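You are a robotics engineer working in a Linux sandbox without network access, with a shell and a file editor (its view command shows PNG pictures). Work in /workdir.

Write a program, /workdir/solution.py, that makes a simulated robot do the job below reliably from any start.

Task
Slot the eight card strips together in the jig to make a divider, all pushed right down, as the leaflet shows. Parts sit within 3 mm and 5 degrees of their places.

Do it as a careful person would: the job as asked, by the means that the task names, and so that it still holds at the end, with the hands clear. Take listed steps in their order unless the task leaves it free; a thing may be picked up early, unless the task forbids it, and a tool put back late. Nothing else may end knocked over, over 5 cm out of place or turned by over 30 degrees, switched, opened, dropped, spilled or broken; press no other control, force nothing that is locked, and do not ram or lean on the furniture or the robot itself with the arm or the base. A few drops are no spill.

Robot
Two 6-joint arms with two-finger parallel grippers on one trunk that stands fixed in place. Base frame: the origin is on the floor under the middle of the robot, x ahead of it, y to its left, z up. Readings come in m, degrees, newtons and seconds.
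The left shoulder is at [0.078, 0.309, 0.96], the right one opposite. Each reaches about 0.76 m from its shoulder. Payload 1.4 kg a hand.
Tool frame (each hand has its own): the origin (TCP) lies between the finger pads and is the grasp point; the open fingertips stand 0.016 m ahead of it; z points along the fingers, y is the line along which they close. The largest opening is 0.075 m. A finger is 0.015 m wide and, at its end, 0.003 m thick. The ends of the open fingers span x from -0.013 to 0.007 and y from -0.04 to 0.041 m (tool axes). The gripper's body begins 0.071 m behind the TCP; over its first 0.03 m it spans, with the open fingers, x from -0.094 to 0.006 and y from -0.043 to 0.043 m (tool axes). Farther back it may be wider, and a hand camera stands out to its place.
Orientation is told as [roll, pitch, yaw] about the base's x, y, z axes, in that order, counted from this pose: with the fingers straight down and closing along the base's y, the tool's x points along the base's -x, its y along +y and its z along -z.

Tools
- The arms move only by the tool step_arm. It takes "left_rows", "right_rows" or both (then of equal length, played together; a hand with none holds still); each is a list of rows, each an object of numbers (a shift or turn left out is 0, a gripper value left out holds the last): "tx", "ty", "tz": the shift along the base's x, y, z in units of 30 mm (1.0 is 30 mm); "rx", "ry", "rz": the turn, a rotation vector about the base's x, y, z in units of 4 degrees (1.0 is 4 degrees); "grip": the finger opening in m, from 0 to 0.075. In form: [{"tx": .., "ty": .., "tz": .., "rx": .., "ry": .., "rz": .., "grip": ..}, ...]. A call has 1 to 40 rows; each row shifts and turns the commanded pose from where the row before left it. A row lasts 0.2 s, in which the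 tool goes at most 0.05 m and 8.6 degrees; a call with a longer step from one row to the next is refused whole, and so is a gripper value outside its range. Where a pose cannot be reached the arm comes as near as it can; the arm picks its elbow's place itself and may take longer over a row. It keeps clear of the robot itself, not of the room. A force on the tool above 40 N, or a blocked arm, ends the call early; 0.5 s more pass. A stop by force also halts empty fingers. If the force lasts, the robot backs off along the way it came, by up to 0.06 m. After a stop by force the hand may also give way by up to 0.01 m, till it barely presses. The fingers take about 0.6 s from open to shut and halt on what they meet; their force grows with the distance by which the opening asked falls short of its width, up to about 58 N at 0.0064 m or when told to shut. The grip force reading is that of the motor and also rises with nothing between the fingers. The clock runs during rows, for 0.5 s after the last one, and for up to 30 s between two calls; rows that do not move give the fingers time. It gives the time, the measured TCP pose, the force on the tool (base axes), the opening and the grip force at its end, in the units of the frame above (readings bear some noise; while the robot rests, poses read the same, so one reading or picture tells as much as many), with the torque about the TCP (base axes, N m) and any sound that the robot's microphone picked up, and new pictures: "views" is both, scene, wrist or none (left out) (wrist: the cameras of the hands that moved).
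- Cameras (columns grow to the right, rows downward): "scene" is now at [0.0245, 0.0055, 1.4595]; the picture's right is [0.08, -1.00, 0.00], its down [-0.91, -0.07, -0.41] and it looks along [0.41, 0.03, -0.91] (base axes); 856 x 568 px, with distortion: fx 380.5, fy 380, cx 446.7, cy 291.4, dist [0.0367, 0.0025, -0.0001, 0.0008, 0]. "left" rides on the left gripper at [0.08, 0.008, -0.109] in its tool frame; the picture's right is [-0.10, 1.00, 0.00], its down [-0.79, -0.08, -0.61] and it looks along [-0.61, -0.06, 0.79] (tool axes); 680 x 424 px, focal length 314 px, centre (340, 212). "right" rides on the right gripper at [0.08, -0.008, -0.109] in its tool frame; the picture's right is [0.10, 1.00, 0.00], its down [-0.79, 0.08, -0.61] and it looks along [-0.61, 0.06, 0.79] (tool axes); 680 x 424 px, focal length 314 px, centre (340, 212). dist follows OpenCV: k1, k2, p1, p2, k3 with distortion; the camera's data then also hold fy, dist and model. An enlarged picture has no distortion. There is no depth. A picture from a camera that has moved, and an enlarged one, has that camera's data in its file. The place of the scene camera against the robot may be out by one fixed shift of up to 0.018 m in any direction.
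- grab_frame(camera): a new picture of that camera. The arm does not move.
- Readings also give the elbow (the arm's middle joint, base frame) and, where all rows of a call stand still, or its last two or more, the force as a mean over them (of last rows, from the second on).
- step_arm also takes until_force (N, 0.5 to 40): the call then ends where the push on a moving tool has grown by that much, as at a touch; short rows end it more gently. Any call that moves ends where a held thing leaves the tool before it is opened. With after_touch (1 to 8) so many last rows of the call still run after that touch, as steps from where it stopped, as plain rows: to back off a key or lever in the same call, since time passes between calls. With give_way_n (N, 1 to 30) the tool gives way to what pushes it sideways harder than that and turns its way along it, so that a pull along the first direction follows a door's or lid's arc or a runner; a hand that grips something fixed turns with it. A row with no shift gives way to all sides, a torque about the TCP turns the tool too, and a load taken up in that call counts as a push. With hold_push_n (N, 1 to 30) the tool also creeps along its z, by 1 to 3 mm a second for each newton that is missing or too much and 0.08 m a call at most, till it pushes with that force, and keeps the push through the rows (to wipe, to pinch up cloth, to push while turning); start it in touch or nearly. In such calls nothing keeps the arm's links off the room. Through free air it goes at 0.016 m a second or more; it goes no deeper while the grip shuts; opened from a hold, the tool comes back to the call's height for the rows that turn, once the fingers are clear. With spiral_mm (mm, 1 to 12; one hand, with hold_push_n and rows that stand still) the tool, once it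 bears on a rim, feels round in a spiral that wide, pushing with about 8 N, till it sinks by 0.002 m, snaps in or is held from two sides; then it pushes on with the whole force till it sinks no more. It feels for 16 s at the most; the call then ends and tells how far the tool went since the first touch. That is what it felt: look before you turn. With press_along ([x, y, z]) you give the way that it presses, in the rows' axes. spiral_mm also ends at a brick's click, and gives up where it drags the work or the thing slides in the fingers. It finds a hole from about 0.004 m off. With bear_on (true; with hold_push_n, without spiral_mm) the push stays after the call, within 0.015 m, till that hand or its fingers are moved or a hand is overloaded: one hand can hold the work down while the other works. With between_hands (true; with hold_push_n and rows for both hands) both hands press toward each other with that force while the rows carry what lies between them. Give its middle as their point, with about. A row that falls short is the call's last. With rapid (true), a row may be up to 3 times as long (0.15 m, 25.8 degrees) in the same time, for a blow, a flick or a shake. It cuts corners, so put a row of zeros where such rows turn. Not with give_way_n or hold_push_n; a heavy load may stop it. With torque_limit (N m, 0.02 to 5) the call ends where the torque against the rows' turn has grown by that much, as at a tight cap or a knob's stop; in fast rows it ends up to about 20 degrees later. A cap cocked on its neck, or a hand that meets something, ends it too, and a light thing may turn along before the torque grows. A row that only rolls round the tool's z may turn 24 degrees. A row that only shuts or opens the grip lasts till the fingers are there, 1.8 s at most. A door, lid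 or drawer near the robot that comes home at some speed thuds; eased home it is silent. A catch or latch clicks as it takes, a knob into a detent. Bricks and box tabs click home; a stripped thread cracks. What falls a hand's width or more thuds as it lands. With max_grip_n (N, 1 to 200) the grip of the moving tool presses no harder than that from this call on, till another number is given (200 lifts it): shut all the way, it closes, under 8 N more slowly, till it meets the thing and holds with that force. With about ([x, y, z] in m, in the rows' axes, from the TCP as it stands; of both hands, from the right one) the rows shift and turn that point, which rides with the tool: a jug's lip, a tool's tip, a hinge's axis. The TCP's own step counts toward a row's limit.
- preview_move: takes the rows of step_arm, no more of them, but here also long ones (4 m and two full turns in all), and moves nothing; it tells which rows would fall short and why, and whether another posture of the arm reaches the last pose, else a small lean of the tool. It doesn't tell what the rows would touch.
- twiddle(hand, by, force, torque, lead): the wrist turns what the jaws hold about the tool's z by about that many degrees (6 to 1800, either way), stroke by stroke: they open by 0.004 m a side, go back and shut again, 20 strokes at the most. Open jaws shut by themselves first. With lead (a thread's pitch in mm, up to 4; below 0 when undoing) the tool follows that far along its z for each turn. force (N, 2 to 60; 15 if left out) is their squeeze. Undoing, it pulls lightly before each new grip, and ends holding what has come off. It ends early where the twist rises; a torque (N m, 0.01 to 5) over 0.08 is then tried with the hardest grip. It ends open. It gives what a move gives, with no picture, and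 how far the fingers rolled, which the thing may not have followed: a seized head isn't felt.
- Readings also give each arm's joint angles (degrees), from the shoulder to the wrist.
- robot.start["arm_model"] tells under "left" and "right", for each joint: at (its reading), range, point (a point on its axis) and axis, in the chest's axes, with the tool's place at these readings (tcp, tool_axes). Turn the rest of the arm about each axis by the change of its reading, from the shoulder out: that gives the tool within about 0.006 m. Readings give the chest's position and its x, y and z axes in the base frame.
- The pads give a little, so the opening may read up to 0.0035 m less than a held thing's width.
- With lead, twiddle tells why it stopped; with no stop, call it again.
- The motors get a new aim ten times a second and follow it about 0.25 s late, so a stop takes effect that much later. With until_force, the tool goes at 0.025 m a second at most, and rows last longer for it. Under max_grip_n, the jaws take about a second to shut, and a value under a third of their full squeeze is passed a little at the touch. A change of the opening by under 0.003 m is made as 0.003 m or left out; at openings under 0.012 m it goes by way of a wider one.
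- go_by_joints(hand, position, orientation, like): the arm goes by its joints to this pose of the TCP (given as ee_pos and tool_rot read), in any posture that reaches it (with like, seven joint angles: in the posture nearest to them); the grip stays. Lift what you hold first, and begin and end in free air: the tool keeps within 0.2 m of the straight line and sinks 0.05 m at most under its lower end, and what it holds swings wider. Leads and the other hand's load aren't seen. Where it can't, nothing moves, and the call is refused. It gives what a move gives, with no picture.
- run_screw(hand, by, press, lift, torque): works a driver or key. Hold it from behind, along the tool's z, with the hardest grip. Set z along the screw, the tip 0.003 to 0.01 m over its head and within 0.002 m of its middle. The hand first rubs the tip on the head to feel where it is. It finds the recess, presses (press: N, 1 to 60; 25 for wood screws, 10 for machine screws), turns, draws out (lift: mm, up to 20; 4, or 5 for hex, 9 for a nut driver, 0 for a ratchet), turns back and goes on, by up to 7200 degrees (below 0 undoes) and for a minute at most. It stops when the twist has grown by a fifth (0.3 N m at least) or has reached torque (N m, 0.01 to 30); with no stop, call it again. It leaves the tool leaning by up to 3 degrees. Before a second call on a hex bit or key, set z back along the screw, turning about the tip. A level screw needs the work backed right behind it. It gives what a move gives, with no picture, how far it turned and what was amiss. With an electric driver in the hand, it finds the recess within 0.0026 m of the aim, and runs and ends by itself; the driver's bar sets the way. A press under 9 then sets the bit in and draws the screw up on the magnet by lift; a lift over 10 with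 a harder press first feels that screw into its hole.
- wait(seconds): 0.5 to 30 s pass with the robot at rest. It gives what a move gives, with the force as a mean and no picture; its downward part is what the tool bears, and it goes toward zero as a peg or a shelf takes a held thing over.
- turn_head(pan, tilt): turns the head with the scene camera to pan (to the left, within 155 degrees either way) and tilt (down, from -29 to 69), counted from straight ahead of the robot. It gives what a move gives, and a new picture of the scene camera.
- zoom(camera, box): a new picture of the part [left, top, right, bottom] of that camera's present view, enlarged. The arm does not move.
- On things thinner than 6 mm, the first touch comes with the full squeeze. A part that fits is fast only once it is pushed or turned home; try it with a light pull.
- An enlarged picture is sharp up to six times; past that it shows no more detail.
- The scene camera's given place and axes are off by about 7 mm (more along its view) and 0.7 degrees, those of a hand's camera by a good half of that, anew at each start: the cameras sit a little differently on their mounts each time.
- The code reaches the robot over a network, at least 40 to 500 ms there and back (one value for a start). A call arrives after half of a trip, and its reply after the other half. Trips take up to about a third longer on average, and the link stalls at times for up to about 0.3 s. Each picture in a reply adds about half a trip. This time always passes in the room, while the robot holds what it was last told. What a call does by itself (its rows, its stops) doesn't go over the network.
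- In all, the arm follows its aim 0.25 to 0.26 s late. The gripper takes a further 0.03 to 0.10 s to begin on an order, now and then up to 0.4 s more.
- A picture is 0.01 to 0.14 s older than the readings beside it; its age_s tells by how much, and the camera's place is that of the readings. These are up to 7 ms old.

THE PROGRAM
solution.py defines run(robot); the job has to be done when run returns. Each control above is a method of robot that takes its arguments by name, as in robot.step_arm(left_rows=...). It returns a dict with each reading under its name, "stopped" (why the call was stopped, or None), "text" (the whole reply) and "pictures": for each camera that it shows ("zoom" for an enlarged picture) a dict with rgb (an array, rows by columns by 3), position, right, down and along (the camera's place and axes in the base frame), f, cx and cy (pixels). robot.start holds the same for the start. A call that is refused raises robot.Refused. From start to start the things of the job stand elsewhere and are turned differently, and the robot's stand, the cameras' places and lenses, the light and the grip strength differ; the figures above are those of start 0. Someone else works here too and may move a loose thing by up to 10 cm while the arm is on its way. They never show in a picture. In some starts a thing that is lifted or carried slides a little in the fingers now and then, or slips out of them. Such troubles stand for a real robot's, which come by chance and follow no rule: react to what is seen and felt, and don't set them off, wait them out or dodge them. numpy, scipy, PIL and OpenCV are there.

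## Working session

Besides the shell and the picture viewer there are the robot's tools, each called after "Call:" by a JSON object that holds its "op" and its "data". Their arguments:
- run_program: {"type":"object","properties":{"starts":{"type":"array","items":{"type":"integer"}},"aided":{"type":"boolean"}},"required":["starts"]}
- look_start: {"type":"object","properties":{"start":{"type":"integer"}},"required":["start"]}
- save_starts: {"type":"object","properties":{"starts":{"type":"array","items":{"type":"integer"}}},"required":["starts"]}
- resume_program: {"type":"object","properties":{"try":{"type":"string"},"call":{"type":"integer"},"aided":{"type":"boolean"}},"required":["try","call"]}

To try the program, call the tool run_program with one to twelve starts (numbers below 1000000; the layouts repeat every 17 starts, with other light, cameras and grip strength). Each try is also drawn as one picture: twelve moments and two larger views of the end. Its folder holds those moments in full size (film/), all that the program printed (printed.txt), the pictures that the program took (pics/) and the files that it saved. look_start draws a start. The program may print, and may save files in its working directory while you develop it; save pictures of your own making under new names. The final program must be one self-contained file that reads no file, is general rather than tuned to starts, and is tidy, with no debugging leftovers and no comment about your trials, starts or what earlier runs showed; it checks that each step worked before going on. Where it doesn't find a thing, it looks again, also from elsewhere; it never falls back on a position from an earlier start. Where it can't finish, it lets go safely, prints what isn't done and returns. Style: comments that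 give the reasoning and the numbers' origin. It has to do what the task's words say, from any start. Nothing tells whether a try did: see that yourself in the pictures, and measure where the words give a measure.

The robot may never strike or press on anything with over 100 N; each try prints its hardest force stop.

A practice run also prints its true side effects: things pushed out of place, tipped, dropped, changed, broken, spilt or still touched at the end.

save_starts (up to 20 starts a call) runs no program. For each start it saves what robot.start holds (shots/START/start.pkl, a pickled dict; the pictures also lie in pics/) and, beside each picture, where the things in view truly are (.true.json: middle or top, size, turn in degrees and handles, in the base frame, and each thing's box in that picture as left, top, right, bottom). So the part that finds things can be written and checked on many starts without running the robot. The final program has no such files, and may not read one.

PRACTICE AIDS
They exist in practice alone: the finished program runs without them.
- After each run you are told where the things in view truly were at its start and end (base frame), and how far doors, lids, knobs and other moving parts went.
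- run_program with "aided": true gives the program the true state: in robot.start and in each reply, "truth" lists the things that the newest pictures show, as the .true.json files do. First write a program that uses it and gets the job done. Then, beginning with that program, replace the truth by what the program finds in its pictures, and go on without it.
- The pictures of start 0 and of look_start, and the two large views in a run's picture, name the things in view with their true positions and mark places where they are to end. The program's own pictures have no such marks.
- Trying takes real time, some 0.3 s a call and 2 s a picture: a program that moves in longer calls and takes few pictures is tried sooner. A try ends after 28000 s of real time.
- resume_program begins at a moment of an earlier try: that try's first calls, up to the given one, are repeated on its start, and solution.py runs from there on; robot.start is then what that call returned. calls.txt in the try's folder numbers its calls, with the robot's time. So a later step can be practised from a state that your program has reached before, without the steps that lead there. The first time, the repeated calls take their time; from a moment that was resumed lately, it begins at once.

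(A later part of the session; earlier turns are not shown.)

```bash
cd /workdir && ls -la . dev runs view | head -120 && cat dev/base.py dev/kin.py
```

```text
.:
total 56
drwxr-xr-x  8 agent agent  4096 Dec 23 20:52 .
drwxr-xr-x 22 root  root   4096 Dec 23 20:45 ..
drwxr-xr-x  2 agent agent  4096 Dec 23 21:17 dev
drwxr-xr-x  2 agent agent  4096 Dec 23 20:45 pics
drwxr-xr-x 11 agent agent  4096 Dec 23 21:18 runs
drwxr-xr-x 19 agent agent  4096 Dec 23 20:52 shots
-rw-r--r--  1 agent agent 22293 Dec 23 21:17 solution.py
drwxr-xr-x  3 agent agent  4096 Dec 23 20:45 start0
drwxr-xr-x  2 agent agent  4096 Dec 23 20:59 view

dev:
total 204408
drwxr-xr-x 2 agent agent      4096 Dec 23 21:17 .
drwxr-xr-x 8 agent agent      4096 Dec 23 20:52 ..
-rw-r--r-- 1 agent agent       443 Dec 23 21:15 F.json
-rw-r--r-- 1 agent agent       886 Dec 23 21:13 P.json
-rw-r--r-- 1 agent agent      1920 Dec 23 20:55 base.py
-rw-r--r-- 1 agent agent      1242 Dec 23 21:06 dbg.py
-rw-r--r-- 1 agent agent      1113 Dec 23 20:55 e1.py
-rw-r--r-- 1 agent agent      2593 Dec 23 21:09 e2.py
-rw-r--r-- 1 agent agent      3353 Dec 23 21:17 e3.py
-rw-r--r-- 1 agent agent      2253 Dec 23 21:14 geo.py
-rw-r--r-- 1 agent agent      3241 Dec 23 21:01 kin.py
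-rw-r--r-- 1 agent agent 209222038 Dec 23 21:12 store.pkl
-rw-r--r-- 1 agent agent      2086 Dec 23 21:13 t_cal.py
-rw-r--r-- 1 agent agent      3417 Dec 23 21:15 t_fin.py
-rw-r--r-- 1 agent agent       695 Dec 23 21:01 t_kin.py
-rw-r--r-- 1 agent agent      1670 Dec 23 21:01 t_reach.py
-rw-r--r-- 1 agent agent      1429 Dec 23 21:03 t_reach2.py
-rw-r--r-- 1 agent agent      1279 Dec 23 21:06 t_v1.py
-rw-r--r-- 1 agent agent      2066 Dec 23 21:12 t_v2.py
-rw-r--r-- 1 agent agent     13779 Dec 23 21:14 vis.py

runs:
total 44
drwxr-xr-x 11 agent agent 4096 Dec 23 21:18 .
drwxr-xr-x  8 agent agent 4096 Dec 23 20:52 ..
drwxr-xr-x  3 agent agent 4096 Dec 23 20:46 001_start0
drwxr-xr-x  4 agent agent 4096 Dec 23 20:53 003_start0
drwxr-xr-x  4 agent agent 4096 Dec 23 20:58 004_start1
drwxr-xr-x  4 agent agent 4096 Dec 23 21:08 005_start2
drwxr-xr-x  4 agent agent 4096 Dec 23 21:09 006_start19
drwxr-xr-x  4 agent agent 4096 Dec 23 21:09 006_start2
drwxr-xr-x  4 agent agent 4096 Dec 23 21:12 007_start19
drwxr-xr-x  4 agent agent 4096 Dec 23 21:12 007_start2
drwxr-xr-x  4 agent agent 4096 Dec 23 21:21 008_start2

view:
total 8184
drwxr-xr-x 2 agent agent    4096 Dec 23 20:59 .
drwxr-xr-x 8 agent agent    4096 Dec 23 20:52 ..
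-rw-r--r-- 1 agent agent 3417983 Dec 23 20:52 all0.png
-rw-r--r-- 1 agent agent 3066097 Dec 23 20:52 all1.png
-rw-r--r-- 1 agent agent 1881049 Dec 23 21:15 m.png
import numpy as np, time, pickle, os, sys
from scipy.spatial.transform import Rotation as Rot
R0=np.diag([-1.,1.,-1.])
def rot_of(rpy): return Rot.from_euler('xyz',rpy,degrees=True).as_matrix()@R0
def rpy_of(R): return Rot.from_matrix(R@R0.T).as_euler('xyz',degrees=True)
class Dev:
    def __init__(s,robot):
        s.r=robot; s.last=robot.start; s.log=[('start',robot.start)]
        s.cmd={h:(np.array(robot.start[h+'_ee_pos']),rot_of(robot.start[h+'_tool_rot'])) for h in('left','right')}
    def rows(s,h,p,rpy,step=0.03,rstep=6,grip=None,pad=0):
        p0,Ra=s.cmd[h]; Rb=rot_of(rpy); d=np.array(p)-p0
        w=Rot.from_matrix(Rb@Ra.T).as_rotvec(degrees=True)
        n=int(max(1,np.ceil(np.linalg.norm(d)/step),np.ceil(np.linalg.norm(w)/rstep)))
        row=dict(zip(('tx','ty','tz','rx','ry','rz'),map(float,list(d/n/0.03)+list(w/n/4))))
        if grip is not None: row['grip']=grip
        s.cmd[h]=(np.array(p,float),Rb)
        return [dict(row) for _ in range(n)]+[{'tx':0.}]*pad
    def go(s,h,p,rpy,views='none',step=0.03,rstep=6,grip=None,pad=0,quiet=False,**kw):
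        rows=s.rows(h,p,rpy,step,rstep,grip,pad)
        while rows:
            r=s.r.step_arm(**{h+'_rows':rows[:40]},views=views if len(rows)<=40 else 'none',**kw); rows=rows[40:]
        s.last=r; s.log.append(('go',h,list(p),list(rpy),r))
        if not quiet: print('%6.1f'%r['time'],h,'cmd',np.round(p,4),np.round(rpy,1),'err',np.round((np.array(r[h+'_ee_pos'])-p)*1e3,1),np.round(np.array(r[h+'_tool_rot'])-rpy,1),'F',r[h+'_wrist_force'],'g',r[h+'_grip_width'],r[h+'_grip_force'],r['stopped'])
        return r
    def zoom(s,cam,box):
        r=s.r.zoom(camera=cam,box=[int(b) for b in box]); s.log.append(('zoom',cam,box,r)); return r['pictures']['zoom']
    def grab(s,cam):
        r=s.r.grab_frame(camera=cam); s.log.append(('grab',cam,r)); return r['pictures'][cam]
    def save(s): pickle.dump(s.log,open('log.pkl','wb'))
import numpy as np
from scipy.spatial.transform import Rotation as Rot

def unit(v):
    v = np.asarray(v, float)
    return v / np.linalg.norm(v, axis=-1, keepdims=True)

def pose(R=None, p=(0, 0, 0)):
    T = np.eye(4)
    if R is not None:
        T[:3, :3] = R
    T[:3, 3] = p
    return T

def turn(axis, deg):
    return Rot.from_rotvec(unit(axis) * np.radians(deg)).as_matrix()

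def wrap(deg):
    return (deg + 180.0) % 360.0 - 180.0

class Chain:
    """Six-joint arm: swivel, three parallel pitch joints, wrist yaw, roll. Angles in degrees."""
    def __init__(self, model, chest):
        keep = [0, 1, 3, 4, 5, 6]
        self.q0 = np.array(model['at'])[keep]
        self.lo, self.hi = np.array(model['range'])[keep].T
        self.point = np.array(model['point'])[keep] + chest
        self.axis = unit(np.array(model['axis'])[keep])
        self.T0 = pose(Rot.from_matrix(np.array(model['tool_axes']).T).as_matrix(), np.array(model['tcp']) + chest)
        P, A = self.point, self.axis
        self.swivel = np.sign(A[0, 2])
        out = np.cross(A[1], [0, 0, 1])
        wrist = P[5] + A[5] * ((P[4] - P[5]) @ A[5])
        flat = np.array([[(x - P[0]) @ out, x[2]] for x in (P[1], P[2], P[3], wrist)])
        self.shoulder = flat[0]
        links = np.diff(flat, axis=0)
        self.length = np.linalg.norm(links, axis=1)
        self.bend = np.degrees(np.arctan2(links[:, 0], links[:, 1])) - np.cumsum(self.q0[1:4])
        R0 = self.T0[:3, :3]
        self.wrist = R0.T @ (wrist - self.T0[:3, 3])
        self.yaw_sign = np.sign(A[4] @ out)
        self.roll_sign = np.sign(A[5] @ R0[:, 2])
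        self.zero = np.zeros(6)
        self.zero = wrap(self.q0 - self.ik(self.T0))

    def fk(self, q):
        T = np.eye(4)
        for a, p, d in zip(self.axis, self.point, np.asarray(q) - self.q0):
            R = turn(a, d)
            T = T @ pose(R, p - R @ p)
        return T @ self.T0

    def ik(self, T):
        """Joint angles for tool poses (..., 4, 4); NaN where the arm is too short."""
        R, z = T[..., :3, :3], T[..., :3, 2]
        W = T[..., :3, 3] + R @ self.wrist
        dx, dy = W[..., 0] - self.point[0, 0], W[..., 1] - self.point[0, 1]
        az = np.arctan2(dy, dx)
        c, s = np.cos(az), np.sin(az)
        side = np.stack([-s, c, 0 * c], -1)
        hand = np.arctan2(z[..., 0] * c + z[..., 1] * s, z[..., 2]) % (2 * np.pi)
        a, b, h = self.length
        r = np.hypot(dx, dy) - self.shoulder[0] - h * np.sin(hand)
        up = W[..., 2] - self.shoulder[1] - h * np.cos(hand)
        with np.errstate(invalid='ignore'):
            elbow = np.arccos((r * r + up * up - a * a - b * b) / (2 * a * b))
        upper = np.arctan2(r, up) - np.arctan2(b * np.sin(elbow), a + b * np.cos(elbow))
        pitch = np.degrees(np.stack([upper, upper + elbow, hand], -1)) - self.bend
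        yaw = np.arcsin(np.clip((z * side).sum(-1), -1, 1))
        roll = np.arctan2((R[..., :, 0] * side).sum(-1), (R[..., :, 1] * side).sum(-1))
        q = np.stack([self.swivel * np.degrees(az), pitch[..., 0], pitch[..., 1] - pitch[..., 0], pitch[..., 2] - pitch[..., 1],
                      self.yaw_sign * np.degrees(yaw), self.roll_sign * np.degrees(roll)], -1)
        return wrap(q + self.zero)
```

```bash
cd /workdir && cat dev/vis.py
```

```text
import cv2
from scipy.ndimage import gaussian_filter1d

MM = 1e-3
COLOUR = dict(table=(200, 196, 190), wood=(170, 126, 72), card=(160, 122, 72), green=(58, 104, 68),
              blue=(48, 74, 116), grey=(92, 92, 96), finger=(62, 61, 60))
MATERIALS = list(COLOUR)
DARK = 25.0


class Piece:
    """Convex solid between two polygons with matching corners (mm)."""

    def __init__(self, first, second, material):
        n = len(first)
        self.vertices = V = np.vstack([first, second]) * MM
        ring = [(i, (i + 1) % n) for i in range(n)]
        self.edges = np.array(ring + [(a + n, b + n) for a, b in ring] + [(i, i + n) for i in range(n)])
        a, b, c = V[np.array([(a, b, a + n) for a, b in ring] + [(0, 1, 2), (n, n + 1, n + 2)]).T]
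        normals = unit(np.cross(b - a, c - a))
        self.normals = normals * np.sign(((a - V.mean(0)) * normals).sum(1))[:, None]
        self.offsets = (self.normals * a).sum(1)
        self.material = MATERIALS.index(material)


def prism(outline, axis, lo, hi, material):
    return Piece(*(np.insert(np.array(outline, float), axis, h, 1) for h in (lo, hi)), material)


def box(x0, x1, y0, y1, z0, z1, material):
    return prism([(x0, y0), (x1, y0), (x1, y1), (x0, y1)], 2, z0, z1, material)


class Frame:
    """A pose relative to a parent, with how far a fit may move it (mm and degrees, own axes)."""

    def __init__(self, T, parent=None, shape=()):
        self.T, self.parent, self.shape = np.array(T, float), parent, shape

    def world(self):
        return self.T if self.parent is None else self.parent.world() @ self.T

    def chain(self):
        return [self] + (self.parent.chain() if self.parent else [])


def twist(d):
    return pose(Rot.from_rotvec(d[3:]).as_matrix(), d[:3])


def untwist(T):
    return np.r_[T[:3, 3], Rot.from_matrix(T[:3, :3]).as_rotvec()]


def inv(T):
    return pose(T[:3, :3].T, -T[:3, :3].T @ T[:3, 3])


def carry(T, points):
    return np.asarray(points) @ T[:3, :3].T + T[:3, 3]


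def camera_pose(picture):
    axes = np.array([picture['right'], picture['down'], picture['along']], float).T
    return pose(Rot.from_matrix(axes).as_matrix(), picture['position'])


class View:
    """A picture without lens distortion, and the frame of the camera that took it."""

    def __init__(self, picture, camera):
        rgb = np.asarray(picture['rgb'])
        self.f, self.centre = picture['f'], np.array([picture['cx'], picture['cy']], float)
        if picture.get('dist') is not None:
            K = np.array([[self.f, 0, self.centre[0]], [0, picture.get('fy', self.f), self.centre[1]], [0, 0, 1]])
            square = K.copy()
            square[1, 1] = self.f
            rgb = cv2.undistort(rgb, K, np.array(picture['dist']), None, square)
        self.centre -= 0.5
        self.rgb, self.camera = rgb, camera
        self.size = np.array(rgb.shape[1::-1])
        self.log = np.log(rgb.astype(np.float32) + DARK)

    def pixels(self, points):
        return self.f * points[..., :2] / np.maximum(points[..., 2:], 1e-3) + self.centre

    def project(self, points):
        return self.pixels(carry(inv(self.camera.world()), points))

    def cast(self, bodies, pixels):
        """Depth, material, face normal and body met by the ray of each pixel."""
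        C = self.camera.world()
        rays = np.c_[(pixels - self.centre) / self.f, np.ones(len(pixels))]
        depth, material = np.full(len(rays), 9.0), np.zeros(len(rays), int)
        normal, owner = np.tile([0.0, 0.0, 1.0], (len(rays), 1)), np.full(len(rays), -1)
        u, v = pixels.T
        for k, body in enumerate(bodies):
            W = body.world()
            T = inv(C) @ W
            for piece in body.shape:
                corners = self.pixels(carry(T, piece.vertices))
                lo, hi = corners.min(0), corners.max(0)
                near = np.flatnonzero((u >= lo[0]) & (u <= hi[0]) & (v >= lo[1]) & (v <= hi[1]))
                if not len(near):
                    continue
                n = piece.normals @ T[:3, :3].T
                slope = rays[near] @ n.T + 1e-12
                t = (piece.offsets + n @ T[:3, 3]) / slope
                entries = np.where(slope < 0, t, -9)
                face, enter = entries.argmax(1), entries.max(1)
                hit = (enter < np.where(slope > 0, t, 9).min(1)) & (enter > 0) & (enter < depth[near])
                i = near[hit]
                depth[i], material[i], owner[i] = enter[hit], piece.material, k
                normal[i] = piece.normals[face[hit]] @ W[:3, :3].T
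        return depth, material, normal, owner


def expected_colour(material, normal):
    """Log colour of a face: light comes from above, so upright faces show about 0.58 of level ones."""
    shade = 0.58 + 0.42 * np.clip(normal[:, 2], -0.3, 1)
    return np.log(np.array(list(COLOUR.values()), float)[material] * shade[:, None] + DARK)


class Edges:
    """Points on the edges that a view should show, each with the picture's response across it."""

    def __init__(self, view, bodies, reach, blockers=(), spacing=7.0):
        self.view, self.reach = view, reach
        C = inv(view.camera.world())
        ends, owner = [], []
        for k, body in enumerate(bodies):
            e = carry(C @ body.world(), np.vstack([p.vertices[p.edges] for p in body.shape]))
            ends.append(e)
            owner.append(np.full(len(e), k))
        ends, owner = np.vstack(ends), np.concatenate(owner)
        # Even steps in the picture: interpolate with the inverse depth.
        front = ends[:, :, 2].max(1) > 0.04
        for a in (0, 1):
            near = front & (ends[:, a, 2] < 0.03)
            p, q = ends[near, a], ends[near, 1 - a]
            ends[near, a] = p + (q - p) * ((0.03 - p[:, 2]) / (q[:, 2] - p[:, 2]))[:, None]
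        span = np.diff(view.pixels(ends), axis=1)[:, 0]
        length = np.linalg.norm(span, axis=1)
        count = np.where(front & (length > 4), np.ceil(length / spacing), 0).astype(int)
        edge = np.repeat(np.arange(len(ends)), count)
        s = (np.arange(len(edge)) - np.repeat(np.cumsum(count) - count, count) + 0.5) / count[edge]
        za, zb = ends[edge, 0, 2], ends[edge, 1, 2]
        t = s * za / (s * za + (1 - s) * zb)
        points = ends[edge, 0] + (ends[edge, 1] - ends[edge, 0]) * t[:, None]
        pixel = view.pixels(points)
        keep = ((pixel > 3) & (pixel < view.size - 4)).all(1)
        edge, t, points, pixel = edge[keep], t[keep], points[keep], pixel[keep]
        tangent = span[edge] / length[edge, None]
        across = tangent @ np.array([[0.0, 1.0], [-1.0, 0.0]])

        def side(step):
            return view.cast(list(bodies) + list(blockers), pixel + step * across)
        (d0, m0, n0, o0), (d1, m1, n1, o1) = side(-0.25), side(0.25)
        own = ((abs(d0 - points[:, 2]) < 1.5 * MM) & (o0 == owner[edge])) | ((abs(d1 - points[:, 2]) < 1.5 * MM) & (o1 == owner[edge]))
        keep = own & (np.minimum(d0, d1) > points[:, 2] - 2.5 * MM) & ((m0 != m1) | ((n0 * n1).sum(1) < 0.99))
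        edge, t, points, pixel, tangent, across = (a[keep] for a in (edge, t, points, pixel, tangent, across))
        # A face under two pixels wide blurs away, so the colours are those a little off the edge.
        (_, m0, n0, _), (_, m1, n1, _) = side(-1.3), side(1.3)
        before, after = expected_colour(m0, n0), expected_colour(m1, n1)
        step = after - before
        contrast = np.linalg.norm(step, axis=1)
        keep = contrast > 0.3
        self.edge, self.t, self.across = edge[keep], t[keep], across[keep]
        self.owner, self.bodies = owner[self.edge], bodies
        self.pixel, self.points = pixel[keep], carry(inv(C), points[keep])
        self.respond(tangent[keep], step[keep], contrast[keep])

    def respond(self, tangent, step, contrast):
        offsets = np.arange(-self.reach - 2, self.reach + 3, dtype=np.float32)
        if not len(self.pixel):
            self.peak = self.place = np.zeros((0, len(offsets) - 4), np.float32)
            return
        line = self.pixel[:, None] + offsets[None, :, None] * self.across[:, None]
        profile = sum(cv2.remap(self.view.log, (line + k * tangent[:, None]).astype(np.float32), None, cv2.INTER_LINEAR,
                                borderMode=cv2.BORDER_REPLICATE) for k in (-1.5, 0, 1.5)) / 3
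        slope = gaussian_filter1d(profile, 0.9, axis=1, order=1)
        way = (step / contrast[:, None]).astype(np.float32)[:, None]
        along = (slope * way).sum(2)
        # Shading changes all channels alike and is forgiven; a step of the wrong hue is not.
        rest = slope - along[..., None] * way
        hue = np.linalg.norm(rest - rest.mean(2, keepdims=True), axis=2)
        left, mid, right = along[:, 1:-3], along[:, 2:-2], along[:, 3:-1]
        is_peak = (mid > left) & (mid >= right) & (mid > 0.02)
        strength = np.tanh(mid / (0.04 + 0.05 * contrast[:, None])) ** 2 * np.exp(-(hue[:, 2:-2] / (0.3 * abs(mid) + 0.01)) ** 2)
        self.peak = np.where(is_peak, strength, 0).astype(np.float32)
        self.place = offsets[2:-2] + np.where(is_peak, 0.5 * (left - right) / np.minimum(left - 2 * mid + right, -1e-6), 0)

    def jacobian(self, frames):
        """Pixels across each edge per unit of each frame's six small motions."""
        C = self.view.camera.world()
        p = carry(inv(C), self.points)
        g = np.c_[self.across, -(self.across * p[:, :2]).sum(1) / p[:, 2]] * (self.view.f / p[:, 2:]) @ C[:3, :3].T
        J = np.zeros((len(p), 6 * len(frames)))
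        for k, frame in enumerate(frames):
            share = np.array([frame in b.chain() for b in self.bodies], float)[self.owner] - (frame in self.view.camera.chain())
            W = frame.world()
            local = g @ W[:3, :3]
            J[:, 6 * k:6 * k + 6] = np.c_[local, np.cross(carry(inv(W), self.points), local)] * share[:, None]
        return J

    def match(self, shift, sigma):
        """Weight and place of the picture's edge that best explains each point."""
        w = self.peak * np.exp(-0.5 * ((self.place - shift[:, None]) / sigma) ** 2)
        total = w.sum(1)
        return total / (total + 0.15), (w * self.place).sum(1) / (total + 1e-9), w.max(1, initial=0)

    def found(self, body=None):
        """Share of a body's edge points that the picture confirms, and their number."""
        pick = np.ones(len(self.owner), bool) if body is None else self.owner == self.bodies.index(body)
        best = self.match(np.zeros(len(pick)), 1.2)[2][pick]
        return (float((best > 0.2).mean()) if len(best) else 0.0), int(pick.sum())


def fit(sights, free, reaches=(24, 8, 4), tries=3000, seed=0):
    """Move the free frames {frame: six standard deviations} till the edges of the sights
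    [(view, bodies, blockers)] lie on the pictures' edges. Returns the last Edges of each sight."""
    frames = list(free)
    sd = np.concatenate([np.r_[np.array(free[f][:3]) * MM, np.radians(free[f][3:])] for f in frames]) + 1e-9
    start = [f.T.copy() for f in frames]
    rng = np.random.default_rng(seed)
    for level, reach in enumerate(reaches):
        wide = level == 0 and tries
        edges = [Edges(v, b, reach, k, 10.0 if wide else 6.0) for v, b, k in sights]
        J = [e.jacobian(frames) * sd for e in edges]
        now = np.concatenate([untwist(inv(s) @ f.T) for s, f in zip(start, frames)]) / sd

        def settle(x, sigmas):
            for sigma in sigmas:
                H, g, score = np.eye(len(sd)), -now, -0.5 * ((now + x) ** 2).sum() * 2
                for e, j in zip(edges, J):
                    w, place, best = e.match(j @ x, sigma)
                    w = w * 0.3 / sigma ** 2
                    H, g, score = H + j.T @ (j * w[:, None]), g + j.T @ (w * place), score + best.sum()
                x = np.linalg.solve(H, g)
            return score, x, H
        seeds = [np.zeros(len(sd))]
        if wide:
            seeds += search(edges, J, now, tries, rng)
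        _, x, H = max((settle(x, (3, 2.5, 2, 1.5, 1.5, 1.2, 1.2) if reach > 5 else (1.5, 1.2, 1, 0.8, 0.8)) for x in seeds), key=lambda r: r[0])
        for k, f in enumerate(frames):
            f.T = f.T @ twist((x * sd)[6 * k:6 * k + 6])
    fit.spread = np.sqrt(np.diag(np.linalg.inv(H))) * sd
    return [Edges(v, b, 3, k) for v, b, k in sights]


def search(edges, J, now, tries, rng):
    """Random search from blurred to sharp edges; a few of the best guesses, in standard deviations."""
    reach = edges[0].reach
    peak, J = np.vstack([e.peak for e in edges]), np.vstack(J).astype(np.float32)
    pick = rng.permutation(len(J))[:500]
    share, peak, J = len(J) / max(len(pick), 1), peak[pick], J[pick]
    rows = np.arange(len(J))[:, None] * (2 * reach + 3)
    stiffness = J.T @ J / max(len(J), 1)
    x = np.vstack([0 * now, rng.normal(size=(tries, len(now))) - now])
    sigmas = np.geomspace(max(reach / 6, 2.5), 1.5, 5)
    for sigma in sigmas:
        gap = np.arange(2 * reach + 1)
        kernel = np.exp(-0.5 * ((gap[:, None] - gap) / sigma) ** 2).astype(np.float32)
        table = np.pad(np.tanh(1.5 * peak @ kernel), ((0, 0), (1, 1))).ravel()
        index = np.clip((J @ x.T.astype(np.float32) + reach + 1.5).astype(int), 0, 2 * reach + 2)
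        score = table[index + rows].sum(0) * share - ((x + now) ** 2).sum(1)
        best = []
        for i in np.argsort(-score)[:300]:
            if all((x[i] - b) @ stiffness @ (x[i] - b) > 0.5 * sigma ** 2 for b in best):
                best.append(x[i])
                if len(best) == 10:
                    break
        spread = np.linalg.cholesky(np.linalg.inv(stiffness * len(now) / (2.5 * sigma ** 2) + 4 * np.eye(len(now))))
        x = np.vstack([best, np.repeat(best, tries // 20, 0) + rng.normal(size=(len(best) * (tries // 20), len(now))) @ spread.T])
    return best[:3]
```

```bash
cd /workdir && cat dev/e3.py dev/geo.py dev/dbg.py dev/P.json dev/F.json dev/t_fin.py
```

```text
JOINTS=[0,1,3,4,5,6]
class Arm:
    def __init__(s,robot,h):
        s.robot,s.h=robot,h; s.c=Chain(robot.start['arm_model'][h],np.array(robot.start['chest position']))
        s.read(robot.start); s.cmd=s.T.copy(); d=np.array([.35,1.2,1.2,1.,.7,.7]); s.up,s.dn=d.copy(),-d
        s.log=[]
    def read(s,r):
        s.r=r; s.T=pose(rot_of(r[s.h+'_tool_rot']),r[s.h+'_ee_pos']); s.q=s.c.ik(s.T)
    def go(s,goal,step=.02,rstep=5,relax=True,hold=1,learn=True,comp=1.,**kw):
        d=goal[:3,3]-s.T[:3,3]; w=Rot.from_matrix(goal[:3,:3]@s.T[:3,:3].T).as_rotvec()
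        n=int(max(1,np.ceil(np.linalg.norm(d)/step),np.ceil(np.degrees(np.linalg.norm(w))/rstep)))
        Q=s.c.ik(np.array([pose(Rot.from_rotvec(w*t).as_matrix()@s.T[:3,:3],s.T[:3,3]+d*t) for t in np.arange(n+1)/n]))
        assert np.isfinite(Q).all()
        way=np.clip(np.diff(Q,axis=0)*n/.12,-1,1)
        mid,half=(s.up+s.dn)/2,(s.up-s.dn)/2*comp
        C=list(Q[1:]+mid+half*way)
        if n>1: C=[Q[0]+mid+half*way[0]]+C
        C+=[C[-1]]*hold; last=C[-1]
        if relax: C+=[Q[-1]+mid]
        rows=[]; fix=goal@inv(s.c.fk(Q[-1]))
        for q in C:
            N=fix@s.c.fk(q)
            rows.append(dict(zip(('tx','ty','tz','rx','ry','rz'),map(float,np.r_[(N[:3,3]-s.cmd[:3,3])/.03,Rot.from_matrix(N[:3,:3]@s.cmd[:3,:3].T).as_rotvec(degrees=True)/4]))))
            s.cmd=N
        q0=s.q; s.read(s.robot.step_arm(**{s.h+'_rows':rows},**kw))
        s.log.append((q0,Q[-1],last,s.q,n,relax,hold,step))
        moved=(abs(s.q-q0)>.25)&(np.sign(s.q-q0)==way[-1])
        if learn and not s.r['stopped']:
            e=last-s.q
            for j in np.flatnonzero(moved):
                a,b=(s.up,s.dn) if way[-1][j]>0 else (s.dn,s.up)
                x=e[j]-a[j]; a[j]+=.6*x; b[j]+=.2*x
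        return np.r_[(s.T[:3,3]-goal[:3,3])*1e3,Rot.from_matrix(s.T[:3,:3]@goal[:3,:3].T).as_rotvec(degrees=True)]
def run(robot):
    np.set_printoptions(precision=2,suppress=True,linewidth=170)
    rng=np.random.default_rng(0); out={}
    for h,sg in(('left',1),):
        a=Arm(robot,h)
        G=pose(turn([0,0,1],-60*sg)@turn([0,1,0],-15)@R0,[.39,.02*sg,.86])
        print('far',a.go(pose(None,[0,0,.03])@G),a.go(G),a.go(G))
        for relax,hold in((True,1),(True,3),(False,0)):
            E=[]
            for i in range(7):
                N=pose(Rot.from_rotvec(rng.normal(size=3)*.6,degrees=True).as_matrix()@G[:3,:3],G[:3,3]+rng.normal(size=3)*.002)
                e1=a.go(N,relax=relax,hold=hold); e2=a.go(N,relax=relax,hold=hold)
                e3=a.go(pose(None,[0,0,-.012])@N,step=.004,relax=relax,hold=hold)
                T=a.T; a.read(robot.wait(seconds=2)); E.append([e1,e2,e3,np.r_[(a.T[:3,3]-T[:3,3])*1e3,0,0,0]])
            print(relax,hold,a.up,a.dn); print(np.sqrt((np.array(E)**2).mean(0)))
        G=pose(G[:3,:3],[.39,-.02,.80]); a.go(G,grip=0) if 0 else a.go(G)
        print('touch',a.go(pose(None,[0,0,-.05])@G,step=.005,until_force=6,relax=False,hold=0),a.r['stopped'],a.r[h+'_wrist_force'],a.r['time'])
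        T=a.T
        for k in range(4):
            a.read(robot.step_arm(**{h+'_rows':[{'tz':.1*(k>0)}]*2})); print((a.T[:3,3]-T[:3,3])*1e3,a.r[h+'_wrist_force'])
        a.read(robot.step_arm(**{h+'_rows':[{'tz':.5}]*4})); print((a.T[:3,3]-T[:3,3])*1e3,a.r[h+'_wrist_force'])
        out[h]=a.log
    pickle.dump(out,open('log.pkl','wb'))
P = dict(plate=12., wall_top=46., wall_in=96., wall_out=110., wall_cx=3., wall_cz=6., rail=104., tooth_in=86.5, tooth_top=36., gap=1.7, tcx=2.6, tcz=4.5,
         px=114., py=108., pitch=55., L=95.5, H=56., t=1.2, sw=1.6, sd=28., scx=2.8, scz=4.5, ecx=2., ecz=3., ocx=1., ocz=1.,
         rx=110., ry=95., rb=8.5, rin=4., bx=55., bw=9., btop=29., bgap=1.7, bcx=2.5, bcz=4., bend=88.)
def tooth(a, b, z0, z1, cx, cz):
    return [(a, z0), (b, z0), (b, z1 - cz), (b - cx, z1), (a + cx, z1), (a, z1 - cz)]
def jig_shape(P=P):
    g = type('g', (), P)
    S = [g.pitch * k for k in (-1.5, -.5, .5, 1.5)]
    out = [box(-g.px, g.px, -g.py, g.py, 0, g.plate, 'wood')]
    for s in (-1, 1):
        out.append(prism([(s * g.wall_in, g.plate), (s * g.wall_out, g.plate), (s * g.wall_out, g.wall_top), (s * (g.wall_in + g.wall_cx), g.wall_top), (s * g.wall_in, g.wall_top - g.wall_cz)], 1, -g.rail, g.rail, 'green'))
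        for a, b in zip([-g.rail] + [y + g.gap for y in S], [y - g.gap for y in S] + [g.rail]):
            out.append(prism(tooth(a, b, g.plate, g.tooth_top, g.tcx, g.tcz), 0, s * g.tooth_in, s * g.wall_in, 'green'))
    return out
def strip_shape(up, P=P):
    g = type('g', (), P)
    S = [g.pitch * k for k in (-1.5, -.5, .5, 1.5)]
    root = g.H - g.sd
    outlines = [[(-g.L, root), (g.L, root), (g.L, g.ocz), (g.L - g.ocx, 0), (g.ocx - g.L, 0), (-g.L, g.ocz)]]
    for a, b in zip([-g.L] + [x + g.sw for x in S], [x - g.sw for x in S] + [g.L]):
        o = tooth(a, b, root, g.H, g.scx, g.scz)
        if a == -g.L: o[4:] = [(a + g.ecx, g.H), (a, g.H - g.ecz)]
        if b == g.L: o[2:4] = [(b, g.H - g.ecz), (b - g.ecx, g.H)]
        outlines.append(o)
    return [prism([(x, z if up else g.H - z) for x, z in o], 1, -g.t, g.t, 'card') for o in outlines]
def rack_shape(colour, P=P):
    g = type('g', (), P)
    S = [-66, -22, 22, 66]
    out = [box(-g.rx, g.rx, -g.ry, g.ry, 0, g.rb, 'wood'), box(g.rin - g.rx, g.rx - g.rin, g.rin - g.ry, g.ry - g.rin, g.rb - 1, g.rb + .3, colour)]
    for s in (-1, 1):
        for a, b in zip([-g.bend] + [y + g.bgap for y in S], [y - g.bgap for y in S] + [g.bend]):
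            out.append(prism(tooth(a, b, g.rb, g.btop, g.bcx, g.bcz), 0, s * g.bx - g.bw, s * g.bx + g.bw, 'wood'))
    return out
import json, pickle, time, os, sys
np.set_printoptions(precision=3,suppress=True,linewidth=170)
def loadpic(path):
    d=json.load(open(path+'.json')); d['rgb']=cv2.imread(path+'.png')[...,::-1].copy(); return d
def draw(e,scale=1):
    im=cv2.resize(e.view.rgb[...,::-1],None,fx=scale,fy=scale,interpolation=cv2.INTER_CUBIC)
    best=e.match(np.zeros(len(e.pixel)),1.2)[2]
    for p,n,b in zip(e.pixel,e.across,best):
        t=np.array([n[1],-n[0]])*1.5
        a,c=[tuple(int(x) for x in (((p+s*t)+.5)*scale-.5)*16) for s in(-1,1)]
        cv2.line(im,a,c,(255,255,0) if b>0.2 else (0,0,255),1,cv2.LINE_AA,4)
    return im
def sheet(ims,name,cols=2,w=856):
    ims=[cv2.resize(i,(w,int(w*i.shape[0]/i.shape[1])),interpolation=cv2.INTER_AREA if i.shape[1]>w else cv2.INTER_CUBIC) for i in ims]
    h=max(i.shape[0] for i in ims); ims=[np.pad(i,((0,h-i.shape[0]),(0,0),(0,0))) for i in ims]
    while len(ims)%cols: ims.append(ims[0]*0)
    cv2.imwrite(name,np.vstack([np.hstack(ims[i:i+cols]) for i in range(0,len(ims),cols)]))
def show(T):
    d=untwist(T); return np.round(np.r_[d[:3]*1e3,np.degrees(d[3:])],2)
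def onplane(v,px,z):
    C=v.camera.world(); r=C[:3,:3]@np.r_[(np.array(px)-v.centre)/v.f,1]; return C[:3,3]+r*(z-C[2,3])/r[2]
{"plate": 18.084002357460296, "wall_top": 46.0, "wall_in": 96.01655094442324, "wall_out": 110.03853632409981, "wall_cx": 3, "wall_cz": 5.77138528693647, "rail": 103.75388484293818, "tooth_in": 86.52324767973354, "tooth_top": 40.0583165783547, "gap": 1.705522192555544, "tcx": 2.132485468273728, "tcz": 4.169674865256898, "px": 113.70400715860265, "py": 107.44356062553733, "pitch": 55.0, "L": 95.5, "H": 55.34887147417981, "t": 1.1257033626807906, "sw": 1.6142256607619025, "sd": 28.69566757533636, "scx": 2.289967167592331, "scz": 6.312444897249693, "ecx": 1.1664413923200307, "ecz": 2.295387267697934, "ocx": 1.0, "ocz": 1.0, "rx": 109.7238856496477, "ry": 94.68839984733899, "rb": 7.805118130987703, "rin": 3.625298923039527, "bx": 55.0, "bw": 8.123942534623614, "btop": 29.0, "bgap": 1.834546228417163, "bcx": 1.9862632278864731, "bcz": 6.581935212453727, "bend": 87.96916757150788}{"f0": 7.878878167856918, "b0": -2.7792787770574776, "b1": -15.24453893810339, "b2": -25.055450385871264, "b3": -36.213073924503654, "b4": -44.00933262813758, "b5": -51.999999999997414, "t0": 2.0526303013233234, "t1": 4.219026643592543, "t2": 5.872054564397364, "t3": 11.099621514272656, "t4": 19.655845842670452, "t5": 23.51942840912185, "i0": -0.47778817143128244, "i5": 2.355011288212402, "f5": 7.885766542036933, "tip": 14.385743856532281}for f in('base','kin','vis','geo','dbg'): exec(open(f'dev/{f}.py').read())
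P.update(json.load(open('dev/P.json')))
F=dict(f0=6.,b0=-5.,b1=-12.,b2=-21.,b3=-30.,b4=-44.,b5=-52.,t0=2.6,t1=4.5,t2=8.,t3=14.,t4=22.,t5=24.,i0=0.,i5=1.,f5=6.,tip=16.)
def finger(s,F):
    Z=[F['tip'],4,-8,-22,-42,-52]; sec=[]
    for i,z in enumerate(Z):
        a=(16-z)/68; f=F['f0']*(1-a)+F['f5']*a; y=s*(F['i0']*(1-a)+F['i5']*a)
        sec.append([(F[f'b{i}'],y,z),(f,y,z),(f,s*F[f't{i}'],z),(F[f'b{i}'],s*F[f't{i}'],z)])
    return [Piece(a,b,'finger') for a,b in zip(sec,sec[1:])]
groups=[]
store=pickle.load(open('dev/store.pkl','rb')); k=0
for run in('007_start2','007_start19'):
    L=pickle.load(open(f'runs/{run}/log.pkl','rb')); G={}
    for e in L[1:]:
        for n,pic in e[-1]['pictures'].items():
            if n=='scene': continue
            v,B,_=store[k]; k+=1
            if n!='zoom': G.setdefault(n,[]).append((v,B,e[-1][n+'_grip_width']))
    groups+=G.values()
for s in range(17):
    r=pickle.load(open(f'shots/{s}/start.pkl','rb'))
    for n in('left','right'):
        pic=r['pictures'][n]; Y=pose(rot_of(r[n+'_tool_rot']),r[n+'_ee_pos'])
        groups.append([(View(pic,Frame(inv(Y)@camera_pose(pic),Frame(Y))),[],r[n+'_grip_width'])])
SH=dict(jig=jig_shape(P),blue=rack_shape('blue',P),grey=rack_shape('grey',P),blues=strip_shape(True,P),greys=strip_shape(False,P))
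data=[]
for G in groups:
    shift=Frame(np.eye(4)); S=[]
    for v,B,w in G:
        # express everything in the nominal tool frame; 'shift' is the true tool in it
        Ti=inv(v.camera.parent.T); v.camera=Frame(v.camera.T)
        blk=[Frame(Ti@b.world(),None,SH[b.kind]) for b in B]+[Frame(np.eye(4),shift,[box(-94,6,-45,45,-100,-52,'finger')])]
        S.append((v,[Frame(pose(None,[0,s*w/2,0]),shift) for s in(-1,1)],blk))
    data.append((shift,S))
names=list(F); sd=np.r_[[2.5e-3]*3,np.radians([.5]*3)]
for it in range(8):
    sh=lambda F:[finger(-1,F),finger(1,F)]
    S0=sh(F); SD=[sh({**F,k:F[k]+.1}) for k in names]
    H=np.eye(len(names))/2**2; g=np.zeros(len(names)); fs=[]
    for shift,S in data:
        for v,B,blk in S:
            for b,s in zip(B,S0): b.shape=s
        shift.T=np.eye(4)
        E=fit(S,{shift:(2.5,2.5,2.5,.5,.5,.5)},(24,8),600); fs.append(np.mean([e.found()[0] for e in E]))
        HH=0;gg=0
        for v,B,blk in S:
            e=Edges(v,B,10,blk,5.); J=e.jacobian([shift])*sd
            pt=lambda S:(lambda E:E[e.edge,0]*(1-e.t[:,None])+E[e.edge,1]*e.t[:,None])(np.vstack([carry(b.world(),np.vstack([p.vertices[p.edges] for p in s])) for b,s in zip(B,S)]))
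            u0=v.project(pt(S0)); K=np.array([((v.project(pt(s))-u0)*e.across).sum(1)/.1 for s in SD]).T
            w,place,_=e.match(np.zeros(len(J)),[5,4,3,2,2,1.5,1.5,1.5][it]); w=w*.1*(.5 if len(S)>1 else .3)
            A=np.c_[K,J]; HH=HH+A.T@(A*w[:,None]); gg=gg+A.T@(w*place); n=K.shape[1]
        gg[n:]-=untwist(shift.T)/sd
        Hj=np.linalg.inv(HH[n:,n:]+np.eye(6))
        H+=HH[:n,:n]-HH[:n,n:]@Hj@HH[n:,:n]; g+=gg[:n]-HH[:n,n:]@Hj@gg[n:]
    for k,d in zip(names,np.linalg.solve(H,g)): F[k]+=float(d)
    D=np.array([show(s.T) for s,_ in data]); print(np.round(fs[:4],2),np.mean(fs[4:]),D.mean(0),D.std(0))
print({k:round(v,1) for k,v in F.items()}); print(D[:4])
json.dump(F,open('dev/F.json','w'));sheet([draw(Edges(*S[i][:2],3,S[i][2]),3)[450:1150,500:1500] for _,S in data[1:3] for i in(0,1,8)],'view/m.png',3,640)
```

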